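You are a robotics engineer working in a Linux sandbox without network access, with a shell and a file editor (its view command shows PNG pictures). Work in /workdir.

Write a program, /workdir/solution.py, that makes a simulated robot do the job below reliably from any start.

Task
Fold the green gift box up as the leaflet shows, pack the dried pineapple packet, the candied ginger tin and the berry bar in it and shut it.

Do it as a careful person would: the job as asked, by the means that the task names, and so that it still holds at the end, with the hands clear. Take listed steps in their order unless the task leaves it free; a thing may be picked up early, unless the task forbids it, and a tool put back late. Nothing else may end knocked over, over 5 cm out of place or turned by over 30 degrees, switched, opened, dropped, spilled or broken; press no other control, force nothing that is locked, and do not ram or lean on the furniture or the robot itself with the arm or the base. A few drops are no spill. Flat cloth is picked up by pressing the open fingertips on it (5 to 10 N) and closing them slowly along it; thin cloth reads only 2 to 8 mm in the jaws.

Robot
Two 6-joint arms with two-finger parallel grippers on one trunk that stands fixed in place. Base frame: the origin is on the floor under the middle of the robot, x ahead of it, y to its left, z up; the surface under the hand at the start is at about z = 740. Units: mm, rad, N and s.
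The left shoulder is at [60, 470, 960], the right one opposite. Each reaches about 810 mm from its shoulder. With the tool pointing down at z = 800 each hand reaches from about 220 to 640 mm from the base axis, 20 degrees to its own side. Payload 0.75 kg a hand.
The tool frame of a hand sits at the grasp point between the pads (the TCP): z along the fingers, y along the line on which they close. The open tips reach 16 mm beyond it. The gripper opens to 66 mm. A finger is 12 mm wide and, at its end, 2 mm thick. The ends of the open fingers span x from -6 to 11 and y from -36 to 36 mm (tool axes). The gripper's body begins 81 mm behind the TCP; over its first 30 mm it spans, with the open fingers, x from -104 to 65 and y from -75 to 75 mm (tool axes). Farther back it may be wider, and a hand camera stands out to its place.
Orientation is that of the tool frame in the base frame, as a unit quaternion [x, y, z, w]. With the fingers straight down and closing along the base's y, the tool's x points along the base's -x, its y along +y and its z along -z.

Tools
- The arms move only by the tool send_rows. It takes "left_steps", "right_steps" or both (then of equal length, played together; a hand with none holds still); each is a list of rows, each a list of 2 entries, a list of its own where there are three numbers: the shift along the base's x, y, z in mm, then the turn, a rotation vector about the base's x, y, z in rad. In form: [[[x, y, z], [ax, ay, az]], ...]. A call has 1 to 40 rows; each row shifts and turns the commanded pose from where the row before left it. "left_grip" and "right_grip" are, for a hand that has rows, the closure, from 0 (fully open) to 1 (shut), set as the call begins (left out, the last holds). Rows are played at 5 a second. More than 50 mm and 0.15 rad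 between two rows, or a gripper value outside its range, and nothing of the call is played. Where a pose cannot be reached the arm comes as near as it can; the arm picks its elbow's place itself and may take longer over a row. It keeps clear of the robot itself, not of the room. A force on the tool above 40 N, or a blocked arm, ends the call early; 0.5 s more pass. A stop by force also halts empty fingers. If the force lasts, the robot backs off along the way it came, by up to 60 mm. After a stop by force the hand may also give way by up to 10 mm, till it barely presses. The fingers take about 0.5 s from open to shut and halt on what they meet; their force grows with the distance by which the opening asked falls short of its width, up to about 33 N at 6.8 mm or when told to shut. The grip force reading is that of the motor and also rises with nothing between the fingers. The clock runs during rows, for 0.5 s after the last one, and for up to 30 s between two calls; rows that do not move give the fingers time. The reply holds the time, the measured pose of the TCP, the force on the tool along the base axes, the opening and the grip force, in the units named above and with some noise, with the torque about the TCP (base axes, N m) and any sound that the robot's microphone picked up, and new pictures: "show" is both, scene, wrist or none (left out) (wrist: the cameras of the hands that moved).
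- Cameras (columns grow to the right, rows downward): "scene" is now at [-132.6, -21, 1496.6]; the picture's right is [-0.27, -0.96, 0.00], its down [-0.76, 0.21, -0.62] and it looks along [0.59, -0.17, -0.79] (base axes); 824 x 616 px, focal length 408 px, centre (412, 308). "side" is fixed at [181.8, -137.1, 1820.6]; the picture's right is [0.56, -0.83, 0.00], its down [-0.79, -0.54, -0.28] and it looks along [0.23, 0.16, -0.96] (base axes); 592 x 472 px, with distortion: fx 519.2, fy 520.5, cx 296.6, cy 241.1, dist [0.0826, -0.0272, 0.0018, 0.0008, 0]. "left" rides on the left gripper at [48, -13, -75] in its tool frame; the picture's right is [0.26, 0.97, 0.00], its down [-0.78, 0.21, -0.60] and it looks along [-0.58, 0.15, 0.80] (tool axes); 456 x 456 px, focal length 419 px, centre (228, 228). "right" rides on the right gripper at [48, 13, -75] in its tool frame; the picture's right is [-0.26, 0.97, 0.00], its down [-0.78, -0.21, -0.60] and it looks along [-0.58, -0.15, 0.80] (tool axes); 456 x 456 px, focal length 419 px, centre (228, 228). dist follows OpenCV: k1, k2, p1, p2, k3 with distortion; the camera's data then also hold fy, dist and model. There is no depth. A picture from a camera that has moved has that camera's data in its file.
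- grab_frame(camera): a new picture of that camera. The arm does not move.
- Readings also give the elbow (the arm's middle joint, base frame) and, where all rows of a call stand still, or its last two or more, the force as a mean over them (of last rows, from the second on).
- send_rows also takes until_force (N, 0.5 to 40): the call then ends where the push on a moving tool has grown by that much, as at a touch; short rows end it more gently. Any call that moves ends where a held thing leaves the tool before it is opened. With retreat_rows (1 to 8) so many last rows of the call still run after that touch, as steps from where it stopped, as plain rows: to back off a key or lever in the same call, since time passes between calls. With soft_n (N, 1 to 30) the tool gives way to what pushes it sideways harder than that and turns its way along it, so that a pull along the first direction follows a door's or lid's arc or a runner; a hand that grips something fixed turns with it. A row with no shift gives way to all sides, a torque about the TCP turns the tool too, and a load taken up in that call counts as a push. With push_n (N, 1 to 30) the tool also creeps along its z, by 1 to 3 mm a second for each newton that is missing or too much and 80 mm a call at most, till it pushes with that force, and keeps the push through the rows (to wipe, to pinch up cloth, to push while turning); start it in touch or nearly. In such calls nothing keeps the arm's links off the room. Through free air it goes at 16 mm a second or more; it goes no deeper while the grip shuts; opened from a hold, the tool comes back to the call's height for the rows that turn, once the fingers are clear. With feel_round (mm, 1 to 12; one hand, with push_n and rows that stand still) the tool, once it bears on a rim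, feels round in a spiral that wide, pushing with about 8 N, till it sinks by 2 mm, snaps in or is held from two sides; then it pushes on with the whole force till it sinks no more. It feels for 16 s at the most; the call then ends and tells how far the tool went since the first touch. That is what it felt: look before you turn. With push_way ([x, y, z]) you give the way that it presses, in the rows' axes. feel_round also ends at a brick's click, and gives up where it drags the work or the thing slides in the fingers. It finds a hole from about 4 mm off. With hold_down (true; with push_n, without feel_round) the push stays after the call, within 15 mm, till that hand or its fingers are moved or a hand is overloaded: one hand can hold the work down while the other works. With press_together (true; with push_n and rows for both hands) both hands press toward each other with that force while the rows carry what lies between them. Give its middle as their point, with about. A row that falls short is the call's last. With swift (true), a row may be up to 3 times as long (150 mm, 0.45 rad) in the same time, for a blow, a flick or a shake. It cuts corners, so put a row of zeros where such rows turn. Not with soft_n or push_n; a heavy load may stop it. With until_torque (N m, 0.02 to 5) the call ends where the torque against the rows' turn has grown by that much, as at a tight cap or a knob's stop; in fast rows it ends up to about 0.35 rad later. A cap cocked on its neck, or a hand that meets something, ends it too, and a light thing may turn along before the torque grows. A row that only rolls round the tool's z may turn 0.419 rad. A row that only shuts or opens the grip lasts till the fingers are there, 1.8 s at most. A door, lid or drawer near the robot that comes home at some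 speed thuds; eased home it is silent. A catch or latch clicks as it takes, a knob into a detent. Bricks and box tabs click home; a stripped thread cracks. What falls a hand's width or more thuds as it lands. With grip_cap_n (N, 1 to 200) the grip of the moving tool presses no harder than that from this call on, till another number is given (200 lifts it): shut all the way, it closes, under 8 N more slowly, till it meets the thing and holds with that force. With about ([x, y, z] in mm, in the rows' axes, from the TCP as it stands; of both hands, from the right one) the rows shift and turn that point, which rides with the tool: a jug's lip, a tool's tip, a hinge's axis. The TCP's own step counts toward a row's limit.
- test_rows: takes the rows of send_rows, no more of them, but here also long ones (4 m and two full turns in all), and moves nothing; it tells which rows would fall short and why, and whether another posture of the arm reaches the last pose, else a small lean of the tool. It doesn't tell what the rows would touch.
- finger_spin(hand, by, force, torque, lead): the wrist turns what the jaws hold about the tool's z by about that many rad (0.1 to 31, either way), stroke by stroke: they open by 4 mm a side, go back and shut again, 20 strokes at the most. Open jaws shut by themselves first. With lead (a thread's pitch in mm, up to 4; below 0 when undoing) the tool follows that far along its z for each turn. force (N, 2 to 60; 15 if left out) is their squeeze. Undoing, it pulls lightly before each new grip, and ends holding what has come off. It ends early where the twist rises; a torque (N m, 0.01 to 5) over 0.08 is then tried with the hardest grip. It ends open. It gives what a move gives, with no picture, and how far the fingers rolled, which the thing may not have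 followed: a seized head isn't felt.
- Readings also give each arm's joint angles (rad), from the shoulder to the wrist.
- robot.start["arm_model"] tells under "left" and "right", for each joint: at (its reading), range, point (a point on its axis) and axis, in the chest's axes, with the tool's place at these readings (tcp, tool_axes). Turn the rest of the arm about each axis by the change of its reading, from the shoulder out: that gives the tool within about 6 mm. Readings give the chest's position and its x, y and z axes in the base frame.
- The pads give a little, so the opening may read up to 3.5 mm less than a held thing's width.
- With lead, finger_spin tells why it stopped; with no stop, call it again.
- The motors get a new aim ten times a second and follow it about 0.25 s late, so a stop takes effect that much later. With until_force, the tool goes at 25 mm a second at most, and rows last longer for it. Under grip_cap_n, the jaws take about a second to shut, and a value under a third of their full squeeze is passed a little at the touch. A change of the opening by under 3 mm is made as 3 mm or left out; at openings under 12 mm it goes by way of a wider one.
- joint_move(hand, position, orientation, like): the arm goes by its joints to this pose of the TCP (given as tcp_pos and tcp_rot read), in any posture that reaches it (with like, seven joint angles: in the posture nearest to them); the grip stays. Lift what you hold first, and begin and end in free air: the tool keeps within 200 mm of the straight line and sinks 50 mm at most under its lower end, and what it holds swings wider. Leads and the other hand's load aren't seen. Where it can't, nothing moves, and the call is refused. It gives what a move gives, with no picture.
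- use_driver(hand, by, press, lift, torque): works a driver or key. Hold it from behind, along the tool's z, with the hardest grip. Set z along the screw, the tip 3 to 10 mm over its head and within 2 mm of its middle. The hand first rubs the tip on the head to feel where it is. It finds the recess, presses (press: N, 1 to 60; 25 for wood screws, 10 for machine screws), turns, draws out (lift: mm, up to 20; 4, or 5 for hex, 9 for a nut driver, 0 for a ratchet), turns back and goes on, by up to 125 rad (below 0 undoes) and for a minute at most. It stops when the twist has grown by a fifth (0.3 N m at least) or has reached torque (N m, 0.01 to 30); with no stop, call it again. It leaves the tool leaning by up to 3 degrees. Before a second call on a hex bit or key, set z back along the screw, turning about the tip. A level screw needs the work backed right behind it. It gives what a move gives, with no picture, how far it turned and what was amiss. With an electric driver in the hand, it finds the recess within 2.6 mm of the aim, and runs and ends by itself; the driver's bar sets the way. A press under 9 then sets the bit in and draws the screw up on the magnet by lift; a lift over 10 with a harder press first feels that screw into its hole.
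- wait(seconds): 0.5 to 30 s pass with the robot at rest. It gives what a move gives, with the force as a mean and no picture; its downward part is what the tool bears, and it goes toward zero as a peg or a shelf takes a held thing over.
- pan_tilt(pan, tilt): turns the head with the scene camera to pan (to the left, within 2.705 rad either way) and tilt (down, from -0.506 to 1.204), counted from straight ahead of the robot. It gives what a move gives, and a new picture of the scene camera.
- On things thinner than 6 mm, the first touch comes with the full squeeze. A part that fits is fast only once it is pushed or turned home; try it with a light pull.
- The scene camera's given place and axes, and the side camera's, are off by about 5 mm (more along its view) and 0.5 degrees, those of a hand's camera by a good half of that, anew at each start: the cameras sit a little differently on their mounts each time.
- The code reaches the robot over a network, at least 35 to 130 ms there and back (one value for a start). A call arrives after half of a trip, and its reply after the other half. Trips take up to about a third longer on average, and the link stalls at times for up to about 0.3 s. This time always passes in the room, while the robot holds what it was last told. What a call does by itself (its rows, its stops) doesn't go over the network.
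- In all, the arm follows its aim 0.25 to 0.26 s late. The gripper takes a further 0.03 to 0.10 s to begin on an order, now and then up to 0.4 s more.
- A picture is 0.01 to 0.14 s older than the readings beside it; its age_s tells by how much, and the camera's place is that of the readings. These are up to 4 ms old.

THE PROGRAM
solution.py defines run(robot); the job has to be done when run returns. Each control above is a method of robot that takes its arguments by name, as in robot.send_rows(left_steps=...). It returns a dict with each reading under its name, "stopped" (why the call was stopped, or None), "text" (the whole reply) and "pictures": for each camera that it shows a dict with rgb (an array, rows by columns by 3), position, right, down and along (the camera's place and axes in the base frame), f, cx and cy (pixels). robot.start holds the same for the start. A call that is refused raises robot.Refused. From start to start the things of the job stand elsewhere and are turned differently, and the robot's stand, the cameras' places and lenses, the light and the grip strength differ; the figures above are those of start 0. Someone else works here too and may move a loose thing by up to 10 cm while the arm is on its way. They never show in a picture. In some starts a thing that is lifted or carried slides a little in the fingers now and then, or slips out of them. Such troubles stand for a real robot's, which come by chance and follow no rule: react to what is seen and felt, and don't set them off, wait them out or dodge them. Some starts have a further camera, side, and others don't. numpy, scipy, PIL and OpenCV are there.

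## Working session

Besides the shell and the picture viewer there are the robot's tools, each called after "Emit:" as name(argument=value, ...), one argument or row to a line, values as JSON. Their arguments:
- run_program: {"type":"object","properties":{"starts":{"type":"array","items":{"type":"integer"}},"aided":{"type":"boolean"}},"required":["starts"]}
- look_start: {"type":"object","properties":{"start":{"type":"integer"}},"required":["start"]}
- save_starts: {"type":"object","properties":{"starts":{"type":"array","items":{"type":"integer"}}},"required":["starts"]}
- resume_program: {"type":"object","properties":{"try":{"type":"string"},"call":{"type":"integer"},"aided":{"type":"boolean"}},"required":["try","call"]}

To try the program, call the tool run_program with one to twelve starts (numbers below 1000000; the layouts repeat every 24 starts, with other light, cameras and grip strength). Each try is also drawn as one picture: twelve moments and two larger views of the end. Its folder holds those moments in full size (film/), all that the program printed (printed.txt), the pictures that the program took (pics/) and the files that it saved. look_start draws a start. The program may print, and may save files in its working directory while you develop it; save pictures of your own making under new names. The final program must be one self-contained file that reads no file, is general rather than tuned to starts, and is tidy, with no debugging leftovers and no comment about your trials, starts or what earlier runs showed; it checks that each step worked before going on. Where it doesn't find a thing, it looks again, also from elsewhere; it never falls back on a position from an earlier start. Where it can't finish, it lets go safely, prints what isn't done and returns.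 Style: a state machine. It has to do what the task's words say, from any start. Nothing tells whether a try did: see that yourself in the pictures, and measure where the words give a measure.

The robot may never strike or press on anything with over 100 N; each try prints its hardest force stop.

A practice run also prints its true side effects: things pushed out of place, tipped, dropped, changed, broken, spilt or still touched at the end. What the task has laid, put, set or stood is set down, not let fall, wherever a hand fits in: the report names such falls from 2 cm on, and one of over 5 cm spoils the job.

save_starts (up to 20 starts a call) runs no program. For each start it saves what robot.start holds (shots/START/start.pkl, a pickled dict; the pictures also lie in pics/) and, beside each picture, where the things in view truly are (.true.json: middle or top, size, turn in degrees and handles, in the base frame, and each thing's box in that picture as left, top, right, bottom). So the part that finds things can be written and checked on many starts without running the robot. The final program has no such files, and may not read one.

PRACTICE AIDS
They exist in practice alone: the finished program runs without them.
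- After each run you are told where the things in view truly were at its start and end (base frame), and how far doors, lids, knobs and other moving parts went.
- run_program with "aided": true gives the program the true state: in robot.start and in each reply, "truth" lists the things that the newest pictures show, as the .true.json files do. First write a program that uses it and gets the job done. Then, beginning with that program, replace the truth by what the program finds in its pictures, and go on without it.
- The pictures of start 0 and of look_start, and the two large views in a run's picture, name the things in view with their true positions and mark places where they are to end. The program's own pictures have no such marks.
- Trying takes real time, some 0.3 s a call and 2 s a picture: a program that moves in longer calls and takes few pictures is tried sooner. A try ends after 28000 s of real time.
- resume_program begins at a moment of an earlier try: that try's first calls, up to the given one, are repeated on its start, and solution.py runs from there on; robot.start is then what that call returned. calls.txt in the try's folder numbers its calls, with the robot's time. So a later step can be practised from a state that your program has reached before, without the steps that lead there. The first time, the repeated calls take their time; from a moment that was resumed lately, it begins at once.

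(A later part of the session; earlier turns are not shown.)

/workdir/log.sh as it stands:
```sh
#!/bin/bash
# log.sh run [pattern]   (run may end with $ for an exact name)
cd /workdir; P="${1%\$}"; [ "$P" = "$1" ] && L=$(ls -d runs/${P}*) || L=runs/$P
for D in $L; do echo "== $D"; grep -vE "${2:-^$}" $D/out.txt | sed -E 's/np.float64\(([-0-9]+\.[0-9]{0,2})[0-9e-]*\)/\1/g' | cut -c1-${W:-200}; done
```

Emit:
run_program(
  starts=[9,0,3,18],
  aided=true,
)

```text
start 9: the program ran to its end; ended at 1715 s after 715 calls; force stops 0; side effects: none; picture: runs/084_start9/film.png
truly, at the start (base frame, mm): green gift box middle [409.0, -41.0, 741.0], turned 170.0 degrees; dried pineapple packet middle [307.0, 228.0, 753.0], turned -5.0 degrees; green gift box inside top [408.0, -45.0, 742.0], turned 170.0 degrees; candied ginger tin middle [433.0, 268.0, 753.0], turned -8.0 degrees; berry bar middle [522.0, 284.0, 750.0], turned -50.0 degrees; lamp post middle [581.0, 398.0, 835.0], turned -90.0 degrees; green gift box right outer wall middle [299.0, -23.0, 741.0], turned to -0.0 degrees (shut 90.0, open 0.0); green gift box right front ear middle [317.0, 49.0, 741.0], turned to -0.0 degrees (shut 90.0, open 0.0); green gift box right wall top middle [272.0, -18.0, 741.0], turned to -0.0 degrees (shut 90.0, open 0.0); green gift box front wall middle [421.0, 33.0, 741.0], turned to 0.0 degrees (shut 90.0, open 0.0); chard marker middle [415.0, 425.0, 775.0], turned -90.0 degrees; green gift box right back ear middle [293.0, -97.0, 741.0], turned to 0.0 degrees (shut 90.0, open 0.0); kale marker middle [465.0, 425.0, 775.0], turned -90.0 degrees; green gift box right inner wall middle [246.0, -14.0, 741.0], turned to -0.0 degrees (shut 90.0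, open 0.0); green gift box back wall middle [396.0, -116.0, 741.0], turned to -0.0 degrees (shut 90.0, open 0.0); lamp post middle [581.0, 452.0, 835.0], turned -90.0 degrees
truly, at the end (base frame, mm): green gift box middle [367.0, 44.0, 741.0], turned -90.0 degrees; dried pineapple packet middle [367.0, 37.0, 755.0], turned 91.0 degrees; candied ginger tin middle [366.0, -5.0, 755.0], turned -98.0 degrees; berry bar middle [365.0, 80.0, 752.0], turned 91.0 degrees; green gift box left wall top middle [367.0, 128.0, 791.0], turned to 91.7 degrees (shut 90.0, open 0.0); green gift box left front ear middle [337.0, 128.0, 765.0], turned to 89.4 degrees (shut 90.0, open 0.0); green gift box left outer wall middle [367.0, 130.0, 766.0], turned to 89.5 degrees (shut 90.0, open 0.0); green gift box left lid wing middle [366.0, 122.0, 771.0], turned to 88.8 degrees (shut 90.0, open 0.0); green gift box left inner wall middle [367.0, 125.0, 767.0], turned to 87.5 degrees (shut 90.0, open 0.0); filler cap middle [330.0, 390.0, 749.0], turned -90.0 degrees; green gift box left back ear middle [395.0, 128.0, 764.0], turned to 89.4 degrees (shut 90.0, open 0.0); chard marker middle [415.0, 425.0, 775.0], turned -90.0 degrees; vent cap middle [470.0, -375.0, 750.0], turned -90.0 degrees; green gift box lid middle [367.0, 44.0, 789.0], turned to 91.5 degrees (shut 90.0, open 0.0); level float middle [325.0, 465.0, 781.0], turned -90.0 degrees; kale marker middle [465.0, 425.0, 775.0], turned -90.0 degrees
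truly, parts that move: green gift box right outer wall turns from 90 (shut) to 0 (open) degrees: -0 at the start, -0 to 90.5 on the way, 89.5 at the end; green gift box right front ear turns from 90 (shut) to 0 (open) degrees: -0 at the start, -13.1 to 150.9 on the way, 89.4 at the end; green gift box right wall top turns from 90 (shut) to 0 (open) degrees: -0 at the start, -0.6 to 103.1 on the way, 95.9 at the end; green gift box front wall turns from 90 (shut) to 0 (open) degrees: 0 at the start, 0 to 147.3 on the way, 89.4 at the end; green gift box right back ear turns from 90 (shut) to 0 (open) degrees: 0 at the start, -14.1 to 152.9 on the way, 89.5 at the end; green gift box right inner wall turns from 90 (shut) to 0 (open) degrees: -0 at the start, -0 to 108.5 on the way, 83.9 at the end; green gift box back wall turns from 90 (shut) to 0 (open) degrees: -0 at the start, -3.2 to 144.6 on the way, 90.9 at the end; green gift box right lid wing turns from 90 (shut) to 0 (open) degrees: 0 at the start, 0 to 148.8 on the way, 88.1 at the end
Trying again: a move fell short: stopped in row 4 (left hand): the held thing left the tool; the commanded pose is now the measured one

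start 0: the program ran to its end; ended at 2269 s after 955 calls; force stops 0; side effects: giftbox lid is still touched; giftbox right side is still touched; giftbox right roll is still touched; picture: runs/084_start0/film.png
truly, at the start (base frame, mm): green gift box middle [401.0, -179.0, 741.0], turned 171.0 degrees; dried pineapple packet middle [274.0, 81.0, 753.0], turned 158.0 degrees; green gift box inside top [400.0, -183.0, 742.0], turned 171.0 degrees; candied ginger tin middle [413.0, 166.0, 753.0], turned -12.0 degrees; berry bar middle [552.0, 23.0, 750.0], turned 62.0 degrees; green gift box back wall middle [388.0, -254.0, 741.0], turned to -0.0 degrees (shut 90.0, open 0.0); green gift box lid middle [376.0, -328.0, 741.0], turned to -0.0 degrees (shut 90.0, open 0.0); green gift box left back ear middle [493.0, -269.0, 741.0], turned to 0.0 degrees (shut 90.0, open 0.0); green gift box left lid wing middle [471.0, -345.0, 741.0], turned to 0.0 degrees (shut 90.0, open 0.0); green gift box tuck flap middle [365.0, -398.0, 741.0], turned to -0.0 degrees (shut 90.0, open 0.0); green gift box left outer wall middle [510.0, -197.0, 741.0], turned to -0.0 degrees (shut 90.0, open 0.0); green gift box right lid wing middle [282.0, -314.0, 741.0], turned to 0.0 degrees (shut 90.0, open 0.0); green gift box right back ear middle [285.0, -235.0, 741.0], turned to 0.0 degrees (shut 90.0, open 0.0); green gift box left wall top middle [537.0, -201.0, 741.0], turned to -0.0 degrees (shut 90.0, open 0.0); chard marker middle [365.0, 275.0, 775.0], turned -90.0 degrees; green gift box left inner wall middle [564.0, -206.0, 741.0], turned to -0.0 degrees (shut 90.0, open 0.0)
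truly, at the end (base frame, mm): green gift box middle [349.0, 47.0, 741.0], turned -81.0 degrees; dried pineapple packet middle [351.0, 45.0, 755.0], turned 101.0 degrees; green gift box inside top [353.0, 47.0, 742.0], turned -81.0 degrees; candied ginger tin middle [360.0, -1.0, 755.0], turned 132.0 degrees; berry bar middle [345.0, 85.0, 752.0], turned -81.0 degrees; green gift box tuck flap middle [316.0, 42.0, 857.0], turned to 78.9 degrees (shut 90.0, open 0.0); green gift box right wall top middle [361.0, -35.0, 791.0], turned to 96.5 degrees (shut 90.0, open 0.0); green gift box right lid wing middle [364.0, -30.0, 819.0], turned to 87.8 degrees (shut 90.0, open 0.0); green gift box right outer wall middle [362.0, -38.0, 766.0], turned to 90.2 degrees (shut 90.0, open 0.0); green gift box right inner wall middle [361.0, -33.0, 766.0], turned to 82.6 degrees (shut 90.0, open 0.0); green gift box right back ear middle [390.0, -31.0, 764.0], turned to 89.6 degrees (shut 90.0, open 0.0); green gift box lid middle [367.0, 50.0, 829.0], turned to 38.4 degrees (shut 90.0, open 0.0); green gift box right front ear middle [333.0, -40.0, 764.0], turned to 89.6 degrees (shut 90.0, open 0.0); green gift box front wall middle [298.0, 39.0, 766.0], turned to 90.0 degrees (shut 90.0, open 0.0); green gift box left lid wing middle [340.0, 125.0, 819.0], turned to 85.6 degrees (shut 90.0, open 0.0); green gift box back wall middle [399.0, 55.0, 766.0], turned to 91.3 degrees (shut 90.0, open 0.0)
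truly, parts that move: green gift box back wall turns from 90 (shut) to 0 (open) degrees: -0 at the start, -3.4 to 140 on the way, 91.3 at the end; green gift box lid turns from 90 (shut) to 0 (open) degrees: -0 at the start, -140 to 62.5 on the way, 38.4 at the end; green gift box left back ear turns from 90 (shut) to 0 (open) degrees: 0 at the start, -5 to 151.1 on the way, 89.4 at the end; green gift box left lid wing turns from 90 (shut) to 0 (open) degrees: 0 at the start, -0.7 to 147.2 on the way, 85.6 at the end; green gift box tuck flap turns from 90 (shut) to 0 (open) degrees: -0 at the start, -20.7 to 131.7 on the way, 78.9 at the end; green gift box left outer wall turns from 90 (shut) to 0 (open) degrees: -0 at the start, -0.8 to 90.5 on the way, 89.5 at the end; green gift box right lid wing turns from 90 (shut) to 0 (open) degrees: 0 at the start, 0 to 150.3 on the way, 87.8 at the end; green gift box right back ear turns from 90 (shut) to 0 (open) degrees: 0 at the start, -5 to 152.7 on the way, 89.6 at the end
Trying again: the berry bar is not where it was
Trying again: a move fell short: stopped in row 4 (left hand): the held thing left the tool; the commanded pose is now the measured one
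Trying again: a move fell short: stopped in row 4 (left hand): the held thing left the tool; the commanded pose is now the measured one
Trying again: a move fell short: stopped in row 4 (left hand): the held thing left the tool; the commanded pose is now the measured one
Trying again: a move fell short: stopped in row 4 (left hand): the held thing left the tool; the commanded pose is now the measured one
Trying again: a move fell short: stopped in row 4 (left hand): the held thing left the tool; the commanded pose is now the measured one

start 3: the program ran to its end; ended at 1820 s after 759 calls; force stops 0; side effects: none; picture: runs/084_start3/film.png
truly, at the start (base frame, mm): green gift box middle [401.0, -45.0, 741.0], turned -129.0 degrees; dried pineapple packet middle [550.0, 142.0, 753.0], turned -151.0 degrees; green gift box inside top [404.0, -48.0, 742.0], turned -129.0 degrees; candied ginger tin middle [443.0, 284.0, 753.0], turned 6.0 degrees; berry bar middle [624.0, 274.0, 750.0], turned -106.0 degrees; green gift box front wall middle [343.0, 3.0, 741.0], turned to 0.0 degrees (shut 90.0, open 0.0); chard marker middle [415.0, 375.0, 775.0], turned -90.0 degrees; green gift box right front ear middle [277.0, -79.0, 741.0], turned to -0.0 degrees (shut 90.0, open 0.0); green gift box right outer wall middle [330.0, -131.0, 741.0], turned to -0.0 degrees (shut 90.0, open 0.0); filler cap middle [330.0, 340.0, 749.0], turned -90.0 degrees; kale marker middle [465.0, 375.0, 775.0], turned -90.0 degrees; green gift box right wall top middle [313.0, -152.0, 741.0], turned to -0.0 degrees (shut 90.0, open 0.0); green gift box back wall middle [460.0, -93.0, 741.0], turned to -0.0 degrees (shut 90.0, open 0.0); green gift box left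 front ear middle [411.0, 83.0, 741.0], turned to -0.0 degrees (shut 90.0, open 0.0); green gift box right back ear middle [391.0, -174.0, 741.0], turned to 0.0 degrees (shut 90.0, open 0.0); green gift box left outer wall middle [472.0, 41.0, 741.0], turned to -0.0 degrees (shut 90.0, open 0.0)
truly, at the end (base frame, mm): green gift box middle [364.0, 44.0, 741.0], turned -89.0 degrees; dried pineapple packet middle [368.0, 32.0, 755.0], turned 94.0 degrees; green gift box inside top [368.0, 44.0, 742.0], turned -89.0 degrees; candied ginger tin middle [366.0, -9.0, 755.0], turned -131.0 degrees; berry bar middle [361.0, 76.0, 752.0], turned -86.0 degrees; green gift box left wall top middle [362.0, 127.0, 791.0], turned to 91.9 degrees (shut 90.0, open 0.0); filler cap middle [330.0, 340.0, 749.0], turned -90.0 degrees; chard marker middle [415.0, 375.0, 775.0], turned -90.0 degrees; green gift box left front ear middle [333.0, 127.0, 765.0], turned to 89.4 degrees (shut 90.0, open 0.0); green gift box left outer wall middle [362.0, 130.0, 766.0], turned to 89.5 degrees (shut 90.0, open 0.0); green gift box left lid wing middle [362.0, 122.0, 771.0], turned to 88.8 degrees (shut 90.0, open 0.0); green gift box left inner wall middle [362.0, 125.0, 767.0], turned to 87.3 degrees (shut 90.0, open 0.0); green gift box left back ear middle [391.0, 128.0, 764.0], turned to 89.4 degrees (shut 90.0, open 0.0); level float middle [325.0, 415.0, 781.0], turned -90.0 degrees; kale marker middle [465.0, 375.0, 775.0], turned -90.0 degrees; green gift box lid middle [365.0, 44.0, 789.0], turned to 91.5 degrees (shut 90.0, open 0.0)
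truly, parts that move: green gift box front wall turns from 90 (shut) to 0 (open) degrees: 0 at the start, 0 to 149.8 on the way, 89.4 at the end; green gift box right front ear turns from 90 (shut) to 0 (open) degrees: -0 at the start, -19.8 to 151.4 on the way, 89.4 at the end; green gift box right outer wall turns from 90 (shut) to 0 (open) degrees: -0 at the start, -2.2 to 90.5 on the way, 89.5 at the end; green gift box right wall top turns from 90 (shut) to 0 (open) degrees: -0 at the start, -0.6 to 103 on the way, 97.1 at the end; green gift box back wall turns from 90 (shut) to 0 (open) degrees: -0 at the start, -3.3 to 144.8 on the way, 90.9 at the end; green gift box left front ear turns from 90 (shut) to 0 (open) degrees: -0 at the start, -19.8 to 151.5 on the way, 89.4 at the end; green gift box right back ear turns from 90 (shut) to 0 (open) degrees: 0 at the start, -14.6 to 152 on the way, 89.5 at the end; green gift box left outer wall turns from 90 (shut) to 0 (open) degrees: -0 at the start, -0.7 to 90.5 on the way, 89.5 at the end
Trying again: a move fell short: stopped in row 4 (right hand): the held thing left the tool; the commanded pose is now the measured one
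Trying again: the right jaws missed the card
Trying again: the right jaws missed the card

start 18: the program ran to its end; ended at 2179 s after 886 calls; force stops 0; side effects: none; picture: runs/084_start18/film.png
truly, at the start (base frame, mm): green gift box middle [463.0, -220.0, 741.0], turned 156.0 degrees; dried pineapple packet middle [432.0, -48.0, 753.0], turned 87.0 degrees; green gift box inside top [461.0, -223.0, 742.0], turned 156.0 degrees; candied ginger tin middle [415.0, 159.0, 753.0], turned -85.0 degrees; berry bar middle [603.0, 177.0, 750.0], turned 98.0 degrees; filler cap middle [380.0, 240.0, 749.0], turned -90.0 degrees; green gift box right inner wall middle [312.0, -153.0, 741.0], turned to -0.0 degrees (shut 90.0, open 0.0); green gift box right wall top middle [336.0, -164.0, 741.0], turned to -0.0 degrees (shut 90.0, open 0.0); green gift box right outer wall middle [361.0, -175.0, 741.0], turned to -0.0 degrees (shut 90.0, open 0.0); green gift box right front ear middle [396.0, -109.0, 741.0], turned to -0.0 degrees (shut 90.0, open 0.0); green gift box right back ear middle [336.0, -245.0, 741.0], turned to 0.0 degrees (shut 90.0, open 0.0); chard marker middle [465.0, 275.0, 775.0], turned -90.0 degrees; level float middle [375.0, 315.0, 781.0], turned -90.0 degrees; kale marker middle [515.0, 275.0, 775.0], turned -90.0 degrees; green gift box front wall middle [493.0, -150.0, 741.0], turned to 0.0 degrees (shut 90.0, open 0.0); green gift box right lid wing middle [314.0, -321.0, 741.0], turned to 0.0 degrees (shut 90.0, open 0.0)
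truly, at the end (base frame, mm): green gift box middle [369.0, 43.0, 741.0], turned -91.0 degrees; dried pineapple packet middle [371.0, 37.0, 755.0], turned 90.0 degrees; green gift box inside top [373.0, 43.0, 742.0], turned -91.0 degrees; candied ginger tin middle [367.0, -5.0, 755.0], turned 133.0 degrees; berry bar middle [367.0, 85.0, 752.0], turned 88.0 degrees; level float middle [375.0, 315.0, 781.0], turned -90.0 degrees; green gift box left wall top middle [371.0, 126.0, 791.0], turned to 91.2 degrees (shut 90.0, open 0.0); filler cap middle [380.0, 240.0, 749.0], turned -90.0 degrees; chard marker middle [465.0, 275.0, 775.0], turned -90.0 degrees; green gift box left front ear middle [341.0, 127.0, 765.0], turned to 89.4 degrees (shut 90.0, open 0.0); green gift box left outer wall middle [371.0, 129.0, 766.0], turned to 89.5 degrees (shut 90.0, open 0.0); green gift box left lid wing middle [370.0, 121.0, 771.0], turned to 88.8 degrees (shut 90.0, open 0.0); green gift box left inner wall middle [371.0, 124.0, 767.0], turned to 87.9 degrees (shut 90.0, open 0.0); green gift box left back ear middle [399.0, 126.0, 764.0], turned to 89.4 degrees (shut 90.0, open 0.0); kale marker middle [515.0, 275.0, 775.0], turned -90.0 degrees; green gift box lid middle [369.0, 43.0, 789.0], turned to 91.5 degrees (shut 90.0, open 0.0)
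truly, parts that move: green gift box right inner wall turns from 90 (shut) to 0 (open) degrees: -0 at the start, -0 to 106.3 on the way, 82.4 at the end; green gift box right wall top turns from 90 (shut) to 0 (open) degrees: -0 at the start, -0.4 to 100.4 on the way, 96.8 at the end; green gift box right outer wall turns from 90 (shut) to 0 (open) degrees: -0 at the start, -1.7 to 90.4 on the way, 89.5 at the end; green gift box right front ear turns from 90 (shut) to 0 (open) degrees: -0 at the start, -18.1 to 151.5 on the way, 89.4 at the end; green gift box right back ear turns from 90 (shut) to 0 (open) degrees: 0 at the start, -20.3 to 152.2 on the way, 89.5 at the end; green gift box front wall turns from 90 (shut) to 0 (open) degrees: 0 at the start, -6.4 to 149.2 on the way, 89.4 at the end; green gift box right lid wing turns from 90 (shut) to 0 (open) degrees: 0 at the start, 0 to 148.8 on the way, 88.7 at the end; green gift box lid turns from 90 (shut) to 0 (open) degrees: -0 at the start, -85.1 to 91.5 on the way, 91.5 at the end
```

```bash
cd /workdir; W=170 ./log.sh 084_start0 'agreement|take|pinch|calib |drag (left|right)|TEXT.*(click|thud)|^blank|good ' | sed -E 's/lFE=90 lBE=90 //; s/rFE=90 rBE=90 //; s/[lr]T=90 [lr]I=90//g' | tail -n +12
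```

```text
STEP drag_blank call 83
STEP drag_blank call 95
STEP drag_blank call 102
STEP drag_blank call 114
STEP drag_blank call 121
STEP calibrate_arm left call 133
STEP calibrate_arm right call 145
LOOK [393. -79.] -92  
STEP scoop_wing call 163
LOOK [393. -79.] -91 rW=8 
STEP scoop_wing call 180
LOOK [394. -78.] -91 rW=48 
STEP raise_wing call 197
   NEAR 201 right {'things': 2}
   NEAR 202 right {'things': 3}
   NEAR 204 right {'things': 5}
LOOK [394. -79.] -91 rW=76 
STEP crease_front call 212
LOOK [392. -74.] -92 F=29 rW=76 
STEP raise_back call 235
LOOK [386. -73.] -93 F=30 B=74 Lid=-78 rW=54 
STEP raise_front call 258
LOOK [388. -74.] -92 F=89 B=73 Lid=-78 lFE=-9 rFE=-8 rW=54 ERR -1.1 0.4 0.3 rI=-5
STEP shift_by_front call 273
LOOK [382. -12.] -91 F=89 B=73 Lid=-78 lFE=-9 rFE=-8 rW=53 
STEP fold_ear right back call 287
LOOK [382. -12.] -91 F=88 B=75 Lid=-81 lFE=-9 rFE=-8 rBE=90 rW=53 
STEP fold_ear right front call 310
LOOK [383. -11.] -90 F=89 B=74 Lid=-81 lFE=-9 rFE=89 rBE=91 rW=53 
STEP fold_ear left back call 333
LOOK [382. -11.] -90 F=88 B=75 Lid=-82 lFE=-9 lBE=89 rFE=90 rBE=91 rW=53 
STEP fold_ear left front call 355
LOOK [382. -11.] -90 F=89 B=74 Lid=-82 lFE=89 lBE=90 rFE=90 rBE=91 rW=53 
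STEP crease_side right call 379
LOOK [382. -12.] -91 F=89 B=73 Lid=-81 lFE=89 lBE=89 rFE=89 rBE=90 rW=53 rO=27 
STEP fold_side right call 397
   TEXT 415 stopped in row 3 (right hand): the held thing left the tool; the commanded pose is now the measured one
LOOK [384. -15.] -89 F=90 B=90 Lid=-82 lFE=88 lBE=89 rW=54 rO=89  
STEP crease_side left call 435
LOOK [385. -17.] -89 F=92 B=90 Lid=-82 lFE=88 lBE=89 lO=25 rW=53 rO=89  
STEP fold_side left call 451
   TEXT 468 stopped in row 3 (left hand): the held thing left the tool; the commanded pose is now the measured one
LOOK [391. -16.] -89 F=92 B=89 Lid=-82 lO=89  rW=53 rO=89  
STEP shift_by_wall fill call 486
LOOK [390.  15.] -150 F=91 B=89 Lid=-82 lO=88  rW=53 rO=89  
STEP pack pineapple packet call 503
  in hand pineapple packet 0.69 [-1.33  2.12 -0.01]
LOOK [390.  14.] -150 F=91 B=89 Lid=-82 lO=88  rW=53 rO=89  
  packed pineapple packet 0.77 [5.5  4.57] 359
STEP pack ginger tin call 530
  in hand ginger tin 0.66 [-0.4   0.69  0.  ]
LOOK [390.  14.] -150 F=91 B=89 Lid=-82 lO=88  rW=53 rO=89   pin:[  6.   3. 755.  30.   0.]
  packed pineapple packet 0.63 [5.6  3.13] 360
  packed ginger tin 0.47 [50.15  2.04] 150
STEP pack berry bar call 560
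FAILED the berry bar is not where it was ['pack', 'put_in', 'pick']
STEP free_hands call 565
LOOK [390.  14.] -150 F=91 B=89 Lid=-82 lO=88  rW=53 rO=89   pin:[  6.   3. 755.  30.   0.] gin:[ 51.   2. 755.  63.   0
STEP pack berry bar call 574
  in hand berry bar 0.73 [-2.12  0.27 -0.01]
LOOK [390.  14.] -150 F=91 B=89 Lid=-82 lO=88  rW=53 rO=89   pin:[  6.   3. 755.  30.   0.] gin:[ 51.   3. 755.  63.   0
  packed pineapple packet 0.72 [5.6  3.13] 359
  packed berry bar 0.69 [-40.94   2.39] 180
  packed ginger tin 0.49 [50.55  2.7 ] 150
LOOK [390.  14.] -150 F=91 B=89 Lid=-82 lO=88  rW=53 rO=89   pin:[  6.   3. 755.  30.   0.] gin:[ 50.   3. 755.  63.   0
STEP shift_by_wall lid call 600
LOOK [373.  50.] -91 F=92 B=89 Lid=-82 lO=90  rW=52 rO=88   pin:[  7.   2. 755.  89.   0.] gin:[ 53.   3. 755. 123.   0.
STEP raise_lid call 616
LOOK [374.  48.] -91 F=92 B=89 Lid=-8 lO=89  rW=50 rO=89   pin:[  5.   3. 755.  89.   0.] gin:[ 50.   3. 755. 123.   0.]
STEP fold_wing right call 635
LOOK [374.  45.] -92 F=92 B=89 Lid=-8 Tk=-9 lO=89  rW=86 rO=90   pin:[  5.   3. 755.  89.   0.] gin:[ 49.   3. 755. 122.
STEP fold_wing left call 664
LOOK [373.  48.] -91 F=92 B=88 Lid=-7 Tk=-10 lW=84 lO=90  rW=85 rO=89   pin:[  7.   3. 755.  90.   0.] gin:[ 51.   3. 75
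STEP fold_tuck call 692
LOOK [374.  50.] -92 F=92 B=87 Lid=-14 Tk=72 lW=84 lO=90  rW=85 rO=89   pin:[  7.   2. 755.  89.   0.] gin:[ 53.   3. 75
STEP shut_lid call 720
   TEXT 734 stopped in row 4 (left hand): the held thing left the tool; the commanded pose is now the measured one
FAILED a move fell short: stopped in row 4 (left hand): the held thing left the tool; the commanded pose is now the measured one ['shut_lid', 'lift_off', 'stroke', 'play'
STEP free_hands call 736
LOOK [347.  53.] -78 F=91 B=89 Lid=12 Tk=75 lW=84 lO=90  rW=83 rO=88   pin:[  7.   4. 755. 103.   0.] gin:[ 53.   4. 755
STEP shift_by_wall lid call 747
LOOK [372.  48.] -91 F=92 B=88 Lid=7 Tk=76 lW=85 lO=91  rW=85 rO=89   pin:[  8.   4. 755.  90.   0.] gin:[ 54.   4. 755.
STEP shut_lid call 764
   TEXT 776 stopped in row 4 (left hand): the held thing left the tool; the commanded pose is now the measured one
   TEXT 777 stopped (right hand): the held thing left the tool; the commanded pose is now the measured one
FAILED a move fell short: stopped in row 4 (left hand): the held thing left the tool; the commanded pose is now the measured one ['shut_lid', 'lift_off', 'stroke', 'play'
STEP free_hands call 778
LOOK [342.  56.] -77 F=91 B=89 Lid=13 Tk=75 lW=85 lO=90  rW=84 rO=88   pin:[  9.   4. 755. 105.   0.] gin:[ 55.   4. 755
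STEP shift_by_wall lid call 789
LOOK [373.  48.] -91 F=92 B=88 Lid=7 Tk=78 lW=85 lO=90  rW=84 rO=88   pin:[  7.   3. 755.  91.   0.] gin:[ 54.   4. 755.
STEP shut_lid call 809
   TEXT 823 stopped in row 4 (left hand): the held thing left the tool; the commanded pose is now the measured one
FAILED a move fell short: stopped in row 4 (left hand): the held thing left the tool; the commanded pose is now the measured one ['shut_lid', 'lift_off', 'stroke', 'play'
STEP free_hands call 825
LOOK [346.  51.] -77 F=91 B=89 Lid=9 Tk=78 lW=84 lO=90  rW=84 rO=89   pin:[  7.   4. 755. 105.   0.] gin:[ 56.   4. 755.
STEP shift_by_wall lid call 836
LOOK [371.  48.] -90 F=92 B=88 Lid=6 Tk=79 lW=85 lO=90  rW=84 rO=89   pin:[  8.   3. 755.  92.   0.] gin:[ 55.   4. 755.
STEP shut_lid call 852
   TEXT 867 stopped in row 4 (left hand): the held thing left the tool; the commanded pose is now the measured one
FAILED a move fell short: stopped in row 4 (left hand): the held thing left the tool; the commanded pose is now the measured one ['shut_lid', 'lift_off', 'stroke', 'play'
STEP free_hands call 869
LOOK [348.  52.] -79 F=91 B=90 Lid=12 Tk=78 lW=84 lO=90  rW=83 rO=88   pin:[  8.   2. 755. 104.   0.] gin:[ 57.   3. 755
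STEP shift_by_wall lid call 880
LOOK [372.  48.] -91 F=92 B=89 Lid=4 Tk=79 lW=85 lO=91  rW=84 rO=89   pin:[  7.   3. 755.  92.   0.] gin:[ 52.   4. 755.
STEP shut_lid call 896
   TEXT 908 stopped in row 4 (left hand): the held thing left the tool; the commanded pose is now the measured one
FAILED a move fell short: stopped in row 4 (left hand): the held thing left the tool; the commanded pose is now the measured one ['shut_lid', 'lift_off', 'stroke', 'play'
STEP free_hands call 910
LOOK [349.  51.] -78 F=91 B=89 Lid=12 Tk=77 lW=84 lO=90  rW=84 rO=88   pin:[  8.   2. 755. 105.   0.] gin:[ 53.   3. 755
STEP shift_by_wall lid call 921
LOOK [372.  49.] -90 F=92 B=88 Lid=7 Tk=79 lW=85 lO=91  rW=84 rO=89   pin:[  3.   2. 755.  93.   0.] gin:[ 49.   4. 755.
STEP shut_lid call 937
   TEXT 953 stopped in row 4 (left hand): the held thing left the tool; the commanded pose is now the measured one
FAILED a move fell short: stopped in row 4 (left hand): the held thing left the tool; the commanded pose is now the measured one ['shut_lid', 'lift_off', 'stroke', 'play'
ABORT KeyboardInterrupt() 
END calls 955 real 1129 cpu 161
```

```bash
cd /workdir && for r in 9 3 18; do echo == $r; grep -E 'STEP|FAILED|ERR|END|NEAR|in hand' runs/084_start$r/out.txt | sed -E 's/STEP //; s/ call [0-9]+//; s/LOOK.*(ERR.*)/\1/' | cut -c1-150 | tr '\n' ';'; echo; done
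```

```text
== 9
calibrate_arm left;calibrate_arm right;drag_blank;drag_blank;drag_blank;calibrate_arm left;calibrate_arm right;scoop_wing;scoop_wing;crease_front;raise_back;raise_front;shift_by_front;fold_ear right back;fold_ear right front;fold_ear left back;fold_ear left front;crease_side right;fold_side right;crease_side left;fold_side left;shift_by_wall fill;pack pineapple packet;  in hand pineapple packet 0.66 [-0.37  1.28  0.  ];pack ginger tin;  in hand ginger tin 0.53 [-6.22  0.86  0.02];pack berry bar;  in hand berry bar 0.67 [-0.41 -1.72  0.01];shift_by_wall lid;raise_lid;fold_wing right;fold_wing left;fold_tuck;shut_lid;FAILED a move fell short: stopped in row 4 (left hand): the held thing left the tool; the commanded pose is now the measured one ['shut_lid', 'lift_of;free_hands;shift_by_wall lid;shut_lid;shut_lid;END calls 715 real 843 cpu 123;
== 3
calibrate_arm left;calibrate_arm right;drag_blank;drag_blank;calibrate_arm left;calibrate_arm right;scoop_wing;scoop_wing;crease_front;raise_back;raise_front;shift_by_front;fold_ear right back;fold_ear right front;fold_ear left back;fold_ear left front;crease_side right;fold_side right;crease_side left;fold_side left;shift_by_wall fill;pack pineapple packet;  in hand pineapple packet 0.66 [-0.08  0.53  0.  ];pack ginger tin;  in hand ginger tin 0.6 [-1.98  0.82 -0.01];pack berry bar;draw_nearer berry bar;pack berry bar;  in hand berry bar 0.73 [-6.22  0.84  0.02];shift_by_wall lid;raise_lid;fold_wing right;fold_wing left;fold_tuck;shut_lid;FAILED a move fell short: stopped in row 4 (right hand): the held thing left the tool; the commanded pose is now the measured one ['shut_lid', 'stroke;free_hands;shift_by_wall lid;FAILED the right jaws missed the card ['shift_by_wall', 'hold_wall', 'take'];free_hands;shift_by_wall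 lid;FAILED the right jaws missed the card ['shift_by_wall', 'hold_wall', 'take'];free_hands;shift_by_wall lid;shut_lid;shut_lid;shut_lid;ERR 0.8 1.1 -0.1 Tk=7 lW=-5 pin:[ 13.   3. 755.  94.   0.] gin:[  54.    0.  755. -131.    0.] ber:[-31.  -3. 752. -86.   0.];END calls 759 real 896 cpu 137;
== 18
calibrate_arm left;calibrate_arm right;make_room;  in hand pineapple packet 0.76 [-1.45 -0.45 -0.64];make_room;  in hand ginger tin 0.56 [ 3.39 -0.09  0.01];drag_blank;drag_blank;drag_blank;drag_blank;drag_blank;calibrate_arm left;calibrate_arm right;scoop_wing;scoop_wing;raise_wing;ERR -0.3 0.1 0.3 Tk=5;crease_front;crease_front;crease_front;crease_front;crease_front;drag_blank;crease_front;ERR -0.1 -0.3 -0.4 Tk=5;raise_back;raise_front;shift_by_front;fold_ear right back;fold_ear right front;fold_ear left back;fold_ear left front;crease_side right;fold_side right;crease_side left;fold_side left;   NEAR 584 left {'things': 5};shift_by_wall fill;pack pineapple packet;  in hand pineapple packet 0.7 [-2.02  1.73 -0.01];pack ginger tin;  in hand ginger tin 0.53 [ 0.8  -1.39  0.  ];pack berry bar;  in hand berry bar 0.66 [ 2.66 -1.31 -0.57];shift_by_wall lid;raise_lid;fold_wing right;fold_wing left;fold_tuck;shut_lid;shut_lid;shut_lid;ERR -1.9 0.5 -0.2 lW=-5 rW=5 pin:[  6.   4. 755.  90.   0.] gin:[ 48.   0. 755. 133.   0.] ber:[-42.  -1. 752.  88.   0.];END calls 886 real 1056 cpu 152;
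```

```bash
cd /workdir && cat det.sh; ./det.sh runs/084_start0 721 736; echo; grep -n "shut_lid call" runs/084_start{9,3,18}/out.txt; ls runs/084_start0 | grep state | tr '\n' ' '
```

```text
#!/bin/bash
# det.sh rundir from to
awk -v a=$2 -v b=$3 '$1>=a && $1<=b' /workdir/runs/$1/detail.txt | sed -E "s/[']//g; s/ +/ /g; s/\[ /[/g; s/ \]/]/g" | cut -c1-${W:-220}

runs/084_start9/out.txt:151:STEP shut_lid call 632
runs/084_start9/out.txt:161:STEP shut_lid call 674
runs/084_start9/out.txt:164:STEP shut_lid call 695
runs/084_start3/out.txt:155:STEP shut_lid call 626
runs/084_start3/out.txt:177:STEP shut_lid call 696
runs/084_start3/out.txt:180:STEP shut_lid call 718
runs/084_start3/out.txt:183:STEP shut_lid call 738
runs/084_start18/out.txt:197:STEP shut_lid call 821
runs/084_start18/out.txt:200:STEP shut_lid call 843
runs/084_start18/out.txt:203:STEP shut_lid call 865
state_101.pkl state_113.pkl state_120.pkl state_132.pkl state_163.pkl state_180.pkl state_197.pkl state_212.pkl state_235.pkl state_258.pkl state_273.pkl state_287.pkl state_310.pkl state_333.pkl state_355.pkl state_379.pkl state_38.pkl state_397.pkl state_435.pkl state_451.pkl state_486.pkl state_503.pkl state_528.pkl state_55.pkl state_558.pkl state_572.pkl state_595.pkl state_600.pkl state_616.pkl state_635.pkl state_664.pkl state_692.pkl state_720.pkl state_73.pkl state_747.pkl state_764.pkl state_789.pkl state_809.pkl state_82.pkl state_836.pkl state_852.pkl state_880.pkl state_896.pkl state_921.pkl state_937.pkl state_94.pkl awk: fatal: cannot open file `/workdir/runs/runs/084_start0/detail.txt' for reading: No such file or directory
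```

```bash
cd /workdir && f(){ W=400 ./det.sh $1 $2 $3 | sed -E 's/(lFE|lBE|rFE|rBE|lO|rO|lT|lI|rT|rI)=[-0-9]+ ?//g' | cut -c1-190; }; f 084_start0 721 736; echo; f 084_start9 675 691 | tail -9; echo;  f 084_start9 696 712 | tail -9; echo; f 084_start18 822 840 | tail -9;  echo; f 084_start3 627 645 | tail -9
```

```text
721 [hold_rim, reach, travel] r [99.1 5. 64.8] is [99.3 7.4 65.2] gap 7.8 F [3. -2. 1.] ~371,44,741/-91/0 F=90 B=89 Lid=-17 Tk=71 lW=85 rW=87 
722 [shut_lid, hold_rim, slide] r [87.8 5. 53.5] is [89.3 7.9 53.4] gap 7.8 F [1. -2. 1.] ~371,44,741/-91/0 F=90 B=89 Lid=-17 Tk=71 rW=87 
723 [shut_lid, hold_rim, settle] r [87.8 5. 53.5] is [87.5 6. 53.7] gap 7.8 F [-2. 2. -2.] ~371,44,741/-91/0 F=90 B=89 Lid=-17 Tk=71 rW=87 
724 [lid, shut_lid, hold_rim] r [83.5 5. 49.3] is [85.6 2.7 46.7] gap 9.8 F [0. 2. 19.] ~370,44,741/-91/0 F=90 B=89 Lid=-17 Tk=71 rW=87 
725 [shut_lid, reach, travel] l [15. 89.9 181.7] is [10.9 89.1 181.8] gap 37.9 F [-4. -4. 0.] ~370,44,741/-91/0 F=90 B=89 Lid=-17 Tk=71 lW=85 rW=87 
727 [_run_code, lid, shut_lid] l [15. 85.2 175.2] is [12.1 84.3 175.6] gap 37.9 F [5. 4. 0.] ~370,44,741/-91/0 F=90 B=89 Lid=-17 Tk=71 lW=85 rW=87 
728 [lid, shut_lid, settle] l [15. 85.2 175.2] is [14.6 86.2 176.9] gap 37.9 F [-3. -2. 1.] ~370,44,741/-91/0 F=90 B=89 Lid=-17 Tk=71 lW=85 rW=87 
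729 [lid, shut_lid, settle] l [15. 85.2 175.2] is [14.6 84.5 175.6] gap 37.9 F [-4. -3. -0.] ~370,44,741/-91/0 F=90 B=89 Lid=-17 Tk=71 lW=85 rW=87 
730 [_run_code, lid, shut_lid] l [15. -19.9 69.1] is [12.9 -13.2 73.1] gap 38.2 F [4. -0. 0.] ~370,44,741/-91/0 F=90 B=89 Lid=60 Tk=127 lW=88 rW=88 
731 [lid, shut_lid, grip] l [15. -19.9 69.1] is [12.8 -13.8 73.4] gap 62.2 F [2. 0. -1.] ~370,44,741/-91/0 F=90 B=90 Lid=57 Tk=110 lW=88 rW=88 
732 [_run_code, lid, shut_lid] l [15. -45.7 48.5] is [11.5 -20.3 71.8] gap 64.5 F [-11. -1. 24.] ~365,45,741/-89/0 F=90 B=92 Lid=49 Tk=98 lW=87 rW=88 
734 [lid, shut_lid, lift_off] l [15. -45.7 98.5] is [14.6 -46.7 98.6] gap 61.9 F [-0. -0. 1.] ~342,48,741/-79/0 F=90 B=91 Lid=38 Tk=76 lW=86 rW=87 

682 [lid, shut_lid, settle] l [15. 37.5 168.1] is [14.9 37.1 168.] gap 37.4 F [-4. -3. 0.] ~368,42,741/-90/0 F=90 B=90 Lid=5 Tk=74 lW=85 rW=86 
683 [_run_code, lid, shut_lid] l [15. -21.5 66.6] is [13.2 -14.4 70.1] gap 37.8 F [4. 2. -1.] ~368,42,741/-91/0 F=90 B=90 Lid=63 Tk=126 lW=88 rW=89 
684 [lid, shut_lid, grip] l [15. -21.5 66.6] is [13.1 -14. 70.5] gap 62.0 F [5. 1. -1.] ~368,42,741/-91/0 F=90 B=90 Lid=58 Tk=109 lW=88 rW=89 
685 [_run_code, lid, shut_lid] l [15. -47.1 46.7] is [14. -48. 47.] gap 61.6 F [-7. -3. 8.] ~367,43,741/-90/0 F=92 Lid=87 Tk=60 lW=89 rW=89 
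687 [lid, shut_lid, lift_off] l [15. -47.1 96.7] is [14.8 -46.5 95.2] gap 61.6 F [-0. -1. -3.] ~367,43,741/-90/0 F=92 B=92 Lid=52 Tk=59 lW=88 rW=88 
688 [_run_code, lid, shut_lid] r [104.7 5. 70.5] is [101.7 11.2 74.5] gap 6.6 F [-3. 3. -3.] ~367,44,741/-90/0 F=91 Lid=52 Tk=59 lW=88 rW=88 
689 [look, park, travel] l [-220.4 -64.4 258.5] is [-221.3 -65.1 256.3] gap 61.6 F [2. 2. -0.] ~367,44,741/-90/0 F=91 B=91 Lid=33 Tk=60 lW=85 rW=86 
690 [look, park, travel] r [334.8 -61.3 257.3] is [335.1 -60.5 257.9] gap 6.6 F [-2. 2. 0.] ~367,44,741/-90/0 Lid=33 Tk=60 lW=85 
691 [look, look, travel] l [-220.4 -64.4 258.5] is [-222. -65.7 256.] gap 65.9 F [1. 2. 0.] ~367,44,741/-90/0 Lid=33 Tk=60 lW=85 

703 [_run_code, lid, shut_lid] l [15. -23.1 64.3] is [12.1 -16.8 65.2] gap 37.8 F [3. 2. -1.] ~367,43,741/-90/0 F=91 B=89 Lid=70 Tk=123 lW=88 rW=88 
704 [lid, shut_lid, grip] l [15. -23.1 64.3] is [11.9 -16.5 65.6] gap 62.0 F [2. 0. -1.] ~367,43,741/-90/0 F=91 B=89 Lid=66 Tk=104 lW=88 rW=88 
705 [_run_code, lid, shut_lid] l [15. -48.4 44.9] is [11.2 -49.4 42.3] gap 62.0 F [-5. -4. 9.] ~367,43,741/-90/0 F=89 Lid=92 Tk=88 lW=89 rW=88 
707 [lid, shut_lid, lift_off] l [15. -48.4 94.9] is [12.4 -49. 93.9] gap 62.0 F [0. 0. -2.] ~367,43,741/-90/0 F=89 B=91 Lid=92 Tk=88 rW=88 
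708 [_run_code, lid, shut_lid] r [104.7 5. 70.5] is [104.8 8.4 71.9] gap 7.8 F [-1. 2. -2.] ~367,44,741/-90/0 F=89 Lid=92 Tk=88 lW=89 rW=88 
709 [look, park, travel] l [-219.4 -61.1 258.5] is [-219.3 -62. 257.] gap 62.0 F [1. 2. -0.] ~367,44,741/-90/0 F=89 B=91 Lid=92 Tk=88 lW=89 rW=88 
710 [look, park, travel] r [335.8 -63.3 257.3] is [334.8 -62.8 256.9] gap 7.8 F [-2. 2. 0.] ~367,44,741/-90/0 Lid=92 lW=89 
711 [look, look, travel] l [-219.4 -61.1 258.5] is [-219.6 -62.4 257.] gap 65.9 F [1. 2. 0.] ~367,44,741/-90/0 Lid=92 lW=89 
712 [look, look, travel] r [335.8 -63.3 257.3] is [335.7 -64.2 256.1] gap 65.5 F [-0. 2. 1.] ~367,44,741/-90/0 Lid=92 lW=89 

831 [_run_code, lid, shut_lid] l [15. -20.8 67.7] is [13. -14.4 70.3] gap 37.8 F [4. 1. 0.] ~372,43,741/-92/0 F=90 B=89 Lid=63 Tk=126 lW=88 rW=88 
832 [lid, shut_lid, grip] l [15. -20.8 67.7] is [13.1 -14.1 70.4] gap 61.9 F [4. 1. -1.] ~372,43,741/-92/0 F=90 B=90 Lid=60 Tk=109 lW=88 rW=88 
833 [_run_code, lid, shut_lid] l [15. -46.5 47.4] is [12.5 -47.9 47.] gap 61.6 F [-6. -4. 9.] ~370,43,741/-91/0 F=92 Lid=87 Tk=59 lW=89 rW=89 
835 [lid, shut_lid, lift_off] l [15. -46.5 97.4] is [14.4 -46.4 96.] gap 61.9 F [1. 1. -3.] ~370,43,741/-91/0 F=91 B=91 Lid=51 Tk=60 lW=88 rW=88 
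836 [_run_code, lid, shut_lid] r [104.7 5. 70.5] is [104.7 5.6 69.7] gap 6.5 F [-2. 2. -3.] ~370,43,741/-91/0 F=91 Lid=51 Tk=60 lW=88 rW=88 
837 [look, park, travel] l [-225.9 -62.1 263.4] is [-226.2 -63.3 262.2] gap 61.9 F [2. 3. 0.] ~370,43,741/-91/0 F=91 B=91 Lid=34 Tk=60 lW=85 rW=86 
838 [look, park, travel] r [338.4 -58.9 259.7] is [339. -58.2 260.1] gap 6.5 F [-1. 2. 1.] ~370,43,741/-91/0 Lid=34 Tk=60 lW=85 
839 [look, look, travel] l [-225.9 -62.1 263.4] is [-227.6 -65. 261.7] gap 65.9 F [1. 2. 0.] ~370,43,741/-91/0 Lid=34 Tk=60 lW=85 
840 [look, look, travel] r [338.4 -58.9 259.7] is [340.4 -58.8 259.4] gap 65.5 F [-1. 2. 1.] ~370,43,741/-91/0 Lid=34 Tk=60 lW=85 

634 [_run_code, lid, shut_lid] l [15. 85. 175.5] is [14. 86.5 175.2] gap 38.0 F [4. 5. 0.] ~368,43,750/-90/6 F=90 B=89 Lid=-17 Tk=70 lW=85 rW=86 
635 [lid, shut_lid, settle] l [15. 85. 175.5] is [14.2 85.7 175.] gap 38.0 F [5. 4. 0.] ~368,43,750/-90/6 F=90 B=89 Lid=-17 Tk=70 lW=85 rW=86 
636 [_run_code, lid, shut_lid] l [15. -20. 68.9] is [13.5 -11.6 72.4] gap 38.6 F [3. 1. 0.] ~368,43,749/-90/6 F=90 B=89 Lid=67 Tk=132 lW=88 rW=96 
637 [lid, shut_lid, grip] l [15. -20. 68.9] is [13.7 -11.9 72.9] gap 62.5 F [4. 1. 0.] ~368,43,749/-90/6 F=90 B=89 Lid=63 Tk=112 lW=88 rW=95 
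638 [_run_code, lid, shut_lid] l [15. -45.8 48.3] is [12.6 -32.8 62.2] gap 61.0 F [-11. -4. 20.] ~362,41,741/-87/0 F=90 Lid=68 Tk=84 lW=88 rW=97 
640 [lid, shut_lid, lift_off] l [15. -45.8 98.3] is [13.7 -44.8 98.7] gap 60.4 F [0. 0. -2.] ~362,41,741/-87/0 F=90 B=92 Lid=47 Tk=75 lW=87 rW=93 
641 [_run_code, lid, shut_lid] r [104.7 5. 70.5] is [103.7 8.8 71.2] gap 8.0 F [-0. 1. -0.] ~365,45,741/-88/0 F=90 Lid=48 Tk=75 lW=87 rW=87 
644 [_run_code, free_hands, leave] l [13.7 -44.2 99.6] is [14.9 -44. 100.8] gap 60.4 F [1. 2. -2.] ~365,45,741/-88/0 F=90 Lid=47 Tk=75 lW=87 rW=87 
645 [free_hands, leave, grip] l [13.7 -44.2 99.6] is [15.5 -43.7 101.9] gap 65.9 F [2. 3. -0.] ~365,45,741/-88/0 F=90 Lid=44 Tk=75 lW=87 rW=87 
```

```bash
cd /workdir && f(){ W=400 ./det.sh $1 $2 $3 | sed -E 's/(lFE|lBE|rFE|rBE|lO|lT|lI|rT|rI)=[-0-9]+ ?//g' | cut -c1-190; }; f 084_start3 627 632; grep -h "hold_rim'\] r\|'hold_rim', 'settle'" runs/0{76,78,79,84}*/detail.txt | sed -E "s/[']//g; s/ +/ /g; s/\[ /[/g; s/ \]/]/g; s/ F=.*//" | cut -c1-150 | grep -B1 "hold_rim\] r" | grep -v '^--' | cut -d']' -f2- | paste - - | sed -E 's/r \[[^]]*\] //g'; W=400 ./log.sh 084_start3 'agreement' | sed -n '/shut_lid call 626/,/shut_lid call 696/p' | sed -E 's/(lFE|lBE|rFE|rBE|lO|lT|lI|rT|rI)=[-0-9]+ ?//g' | cut -c1-130
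```

```text
627 [hold_rim, reach, travel] r [99.1 5. 64.8] is [100.8 3.2 63.5] gap 7.8 F [2. -2. 2.] ~369,43,741/-90/0 F=90 B=89 Lid=-17 Tk=70 rW=86 rO=90 
628 [shut_lid, hold_rim, slide] r [87.8 5. 53.5] is [89.1 4.4 53.] gap 7.8 F [2. -2. 1.] ~369,43,741/-90/0 F=90 B=89 Lid=-17 Tk=70 rW=86 rO=90 
629 [shut_lid, hold_rim, settle] r [87.8 5. 53.5] is [87.4 6.1 52.8] gap 7.8 F [2. -3. 2.] ~369,43,741/-90/0 F=90 B=89 Lid=-17 Tk=70 rW=86 rO=90 
630 [shut_lid, hold_rim, settle] r [87.8 5. 53.5] is [87. 5.3 53.3] gap 7.8 F [-2. 3. -3.] ~369,43,741/-90/0 F=90 B=89 Lid=-17 Tk=70 rW=86 rO=90 
631 [lid, shut_lid, hold_rim] r [83.5 5. 49.3] is [86.3 4. 46.4] gap 10.3 F [-1. 4. 18.] ~369,43,741/-90/0 F=90 B=89 Lid=-17 Tk=70 rW=86 rO=90 
632 [shut_lid, reach, travel] l [15. 89.7 181.9] is [14.1 90.2 182.8] gap 38.0 F [-4. -3. -1.] ~368,43,750/-90/6 F=90 B=89 Lid=-17 Tk=70 lW=85 rW=86 rO=90 
 is [88. 5.3 53.2] gap 7.6 F [-1. 3. -3.] ~368,43,741/-90/0	 is [85.6 2.9 46.4] gap 10.0 F [-1. 2. 18.] ~368,43,741/-90/0
 is [87.1 5.2 53.6] gap 7.2 F [-3. 2. -2.] ~368,43,741/-90/0	 is [86.7 5.3 46.6] gap 9.4 F [-1. 3. 18.] ~368,43,741/-90/0
 is [87.9 5.2 52.9] gap 6.8 F [-1. 2. -2.] ~365,38,741/-89/0	 is [86.1 4.2 47.5] gap 9.2 F [-0. 2. 21.] ~365,38,741/-89/0
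 is [87.4 5.4 53.8] gap 7.1 F [-1. 3. -2.] ~365,38,741/-89/0	 is [87. 3.2 47.4] gap 9.2 F [-2. 3. 17.] ~365,38,742/-89/0
 is [87.3 5.8 53.] gap 6.3 F [-2. 1. -1.] ~370,40,741/-91/0	 is [87.1 5.1 47.1] gap 8.9 F [0. 4. 19.] ~370,40,742/-91/1
 is [86.6 4.8 46.4] gap 10.4 F [-0. 1. 20.] ~369,41,741/-91/0	 is [87.5 6. 53.7] gap 7.8 F [-2. 2. -2.] ~371,44,741/-91/0
 is [85.6 2.7 46.7] gap 9.8 F [0. 2. 19.] ~370,44,741/-91/0	 is [88.2 5.8 53.3] gap 7.6 F [-0. 1. -3.] ~369,42,741/-90/0
 is [86.6 5.2 46.8] gap 9.5 F [-2. 4. 16.] ~369,42,742/-90/0	 is [86.9 5.7 54.2] gap 6.4 F [3. -2. 1.] ~369,42,741/-90/0
 is [85.8 6.5 47.3] gap 8.4 F [-2. 4. 16.] ~369,43,741/-90/0	 is [87.1 4.5 53.2] gap 7.4 F [1. -2. 2.] ~367,43,741/-89/0
 is [86.8 4.7 46.8] gap 9.4 F [-1. 5. 18.] ~367,43,741/-89/0	 is [88.4 6. 53.7] gap 7.8 F [2. -1. 1.] ~369,43,741/-90/0
 is [87.1 4.9 46.4] gap 10.1 F [-3. 6. 18.] ~369,43,741/-90/0	 is [87.2 4.2 52.9] gap 6.3 F [2. -3. 1.] ~368,43,741/-89/0
 is [86.1 5.3 47.] gap 8.5 F [0. 2. 20.] ~368,43,741/-89/0	 is [87.2 5.3 53.9] gap 6.5 F [1. -2. 2.] ~372,43,741/-91/0
 is [87.2 5.5 47.4] gap 9.0 F [1. 3. 21.] ~372,43,741/-91/0	 is [88. 6. 53.1] gap 6.8 F [2. -2. 1.] ~370,43,741/-91/0
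 is [86.8 4.6 47.4] gap 9.4 F [-2. 4. 20.] ~370,43,741/-91/0	 is [88.1 6. 53.5] gap 7.9 F [2. -2. 2.] ~369,43,741/-91/0
 is [87.4 4.8 46.7] gap 10.1 F [-2. 3. 18.] ~369,43,742/-91/1	 is [87. 5.3 53.3] gap 7.8 F [-2. 3. -3.] ~369,43,741/-90/0
 is [86.3 4. 46.4] gap 10.3 F [-1. 4. 18.] ~369,43,741/-90/0	 is [88.4 5.5 53.3] gap 7.8 F [2. -2. 3.] ~369,41,741/-90/0
 is [86.8 4.5 46.4] gap 10.3 F [-2. 4. 18.] ~369,41,741/-90/0	 is [87.3 5.6 53.7] gap 7.8 F [-0. 1. -2.] ~365,42,741/-89/0
 is [86.9 3.4 46.6] gap 10.1 F [0. 3. 19.] ~365,42,741/-89/0	 is [87.7 5.8 53.7] gap 6.3 F [2. -2. 1.] ~364,43,741/-89/0
 is [86.7 5.4 46.9] gap 9.1 F [-0. 2. 22.] ~364,43,741/-89/0	 is [87.3 5.4 52.8] gap 7.0 F [2. -2. 2.] ~367,47,741/-91/0
 is [86.6 5.8 46.6] gap 9.4 F [-0. 2. 20.] ~367,47,741/-91/0	 is [87.2 5.4 54.] gap 6.6 F [1. 0. -3.] ~368,42,741/-90/0
 is [84.8 7.7 52.] gap 4.3 F [2. 1. 22.] ~368,42,741/-90/0	 is [87.6 4.6 46.3] gap 10.1 F [-2. 3. 18.] ~367,44,741/-90/0
STEP shut_lid call 626
   TEXT 641 stopped in row 4 (right hand): the held thing left the tool; the commanded pose is now the measured one
FAILED a move fell short: stopped in row 4 (right hand): the held thing left the tool; the commanded pose is now the measured one 
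STEP free_hands call 643
LOOK [363.  43.] -88 F=92 B=90 Lid=16 Tk=77 lW=84 rW=84 rO=88  pin:[ 11.   3. 755.  95.   0.] gin:[  59.    1.  755. -130.    0.] 
STEP shift_by_wall lid call 654
  take right 0.0
FAILED the right jaws missed the card ['shift_by_wall', 'hold_wall', 'take']
STEP free_hands call 660
LOOK [383.  75.] -86 F=92 B=89 Lid=16 Tk=76 lW=84 rW=84 rO=89  pin:[ 12.   3. 755.  98.   0.] gin:[  59.    1.  755. -127.    0.] 
STEP shift_by_wall lid call 668
  take right 0.0
FAILED the right jaws missed the card ['shift_by_wall', 'hold_wall', 'take']
STEP free_hands call 672
LOOK [391. 103.] -85 F=92 B=89 Lid=14 Tk=77 lW=84 rW=84 rO=88  pin:[ 13.   3. 755.  98.   0.] gin:[  58.   -0.  755. -127.    0.] 
STEP shift_by_wall lid call 680
  take right 5.5
LOOK [367.  39.] -90 F=92 B=89 Lid=9 Tk=77 lW=84 rW=84 rO=89  pin:[ 13.   3. 755.  92.   0.] gin:[  54.    0.  755. -132.    0.] b
STEP shut_lid call 696
```

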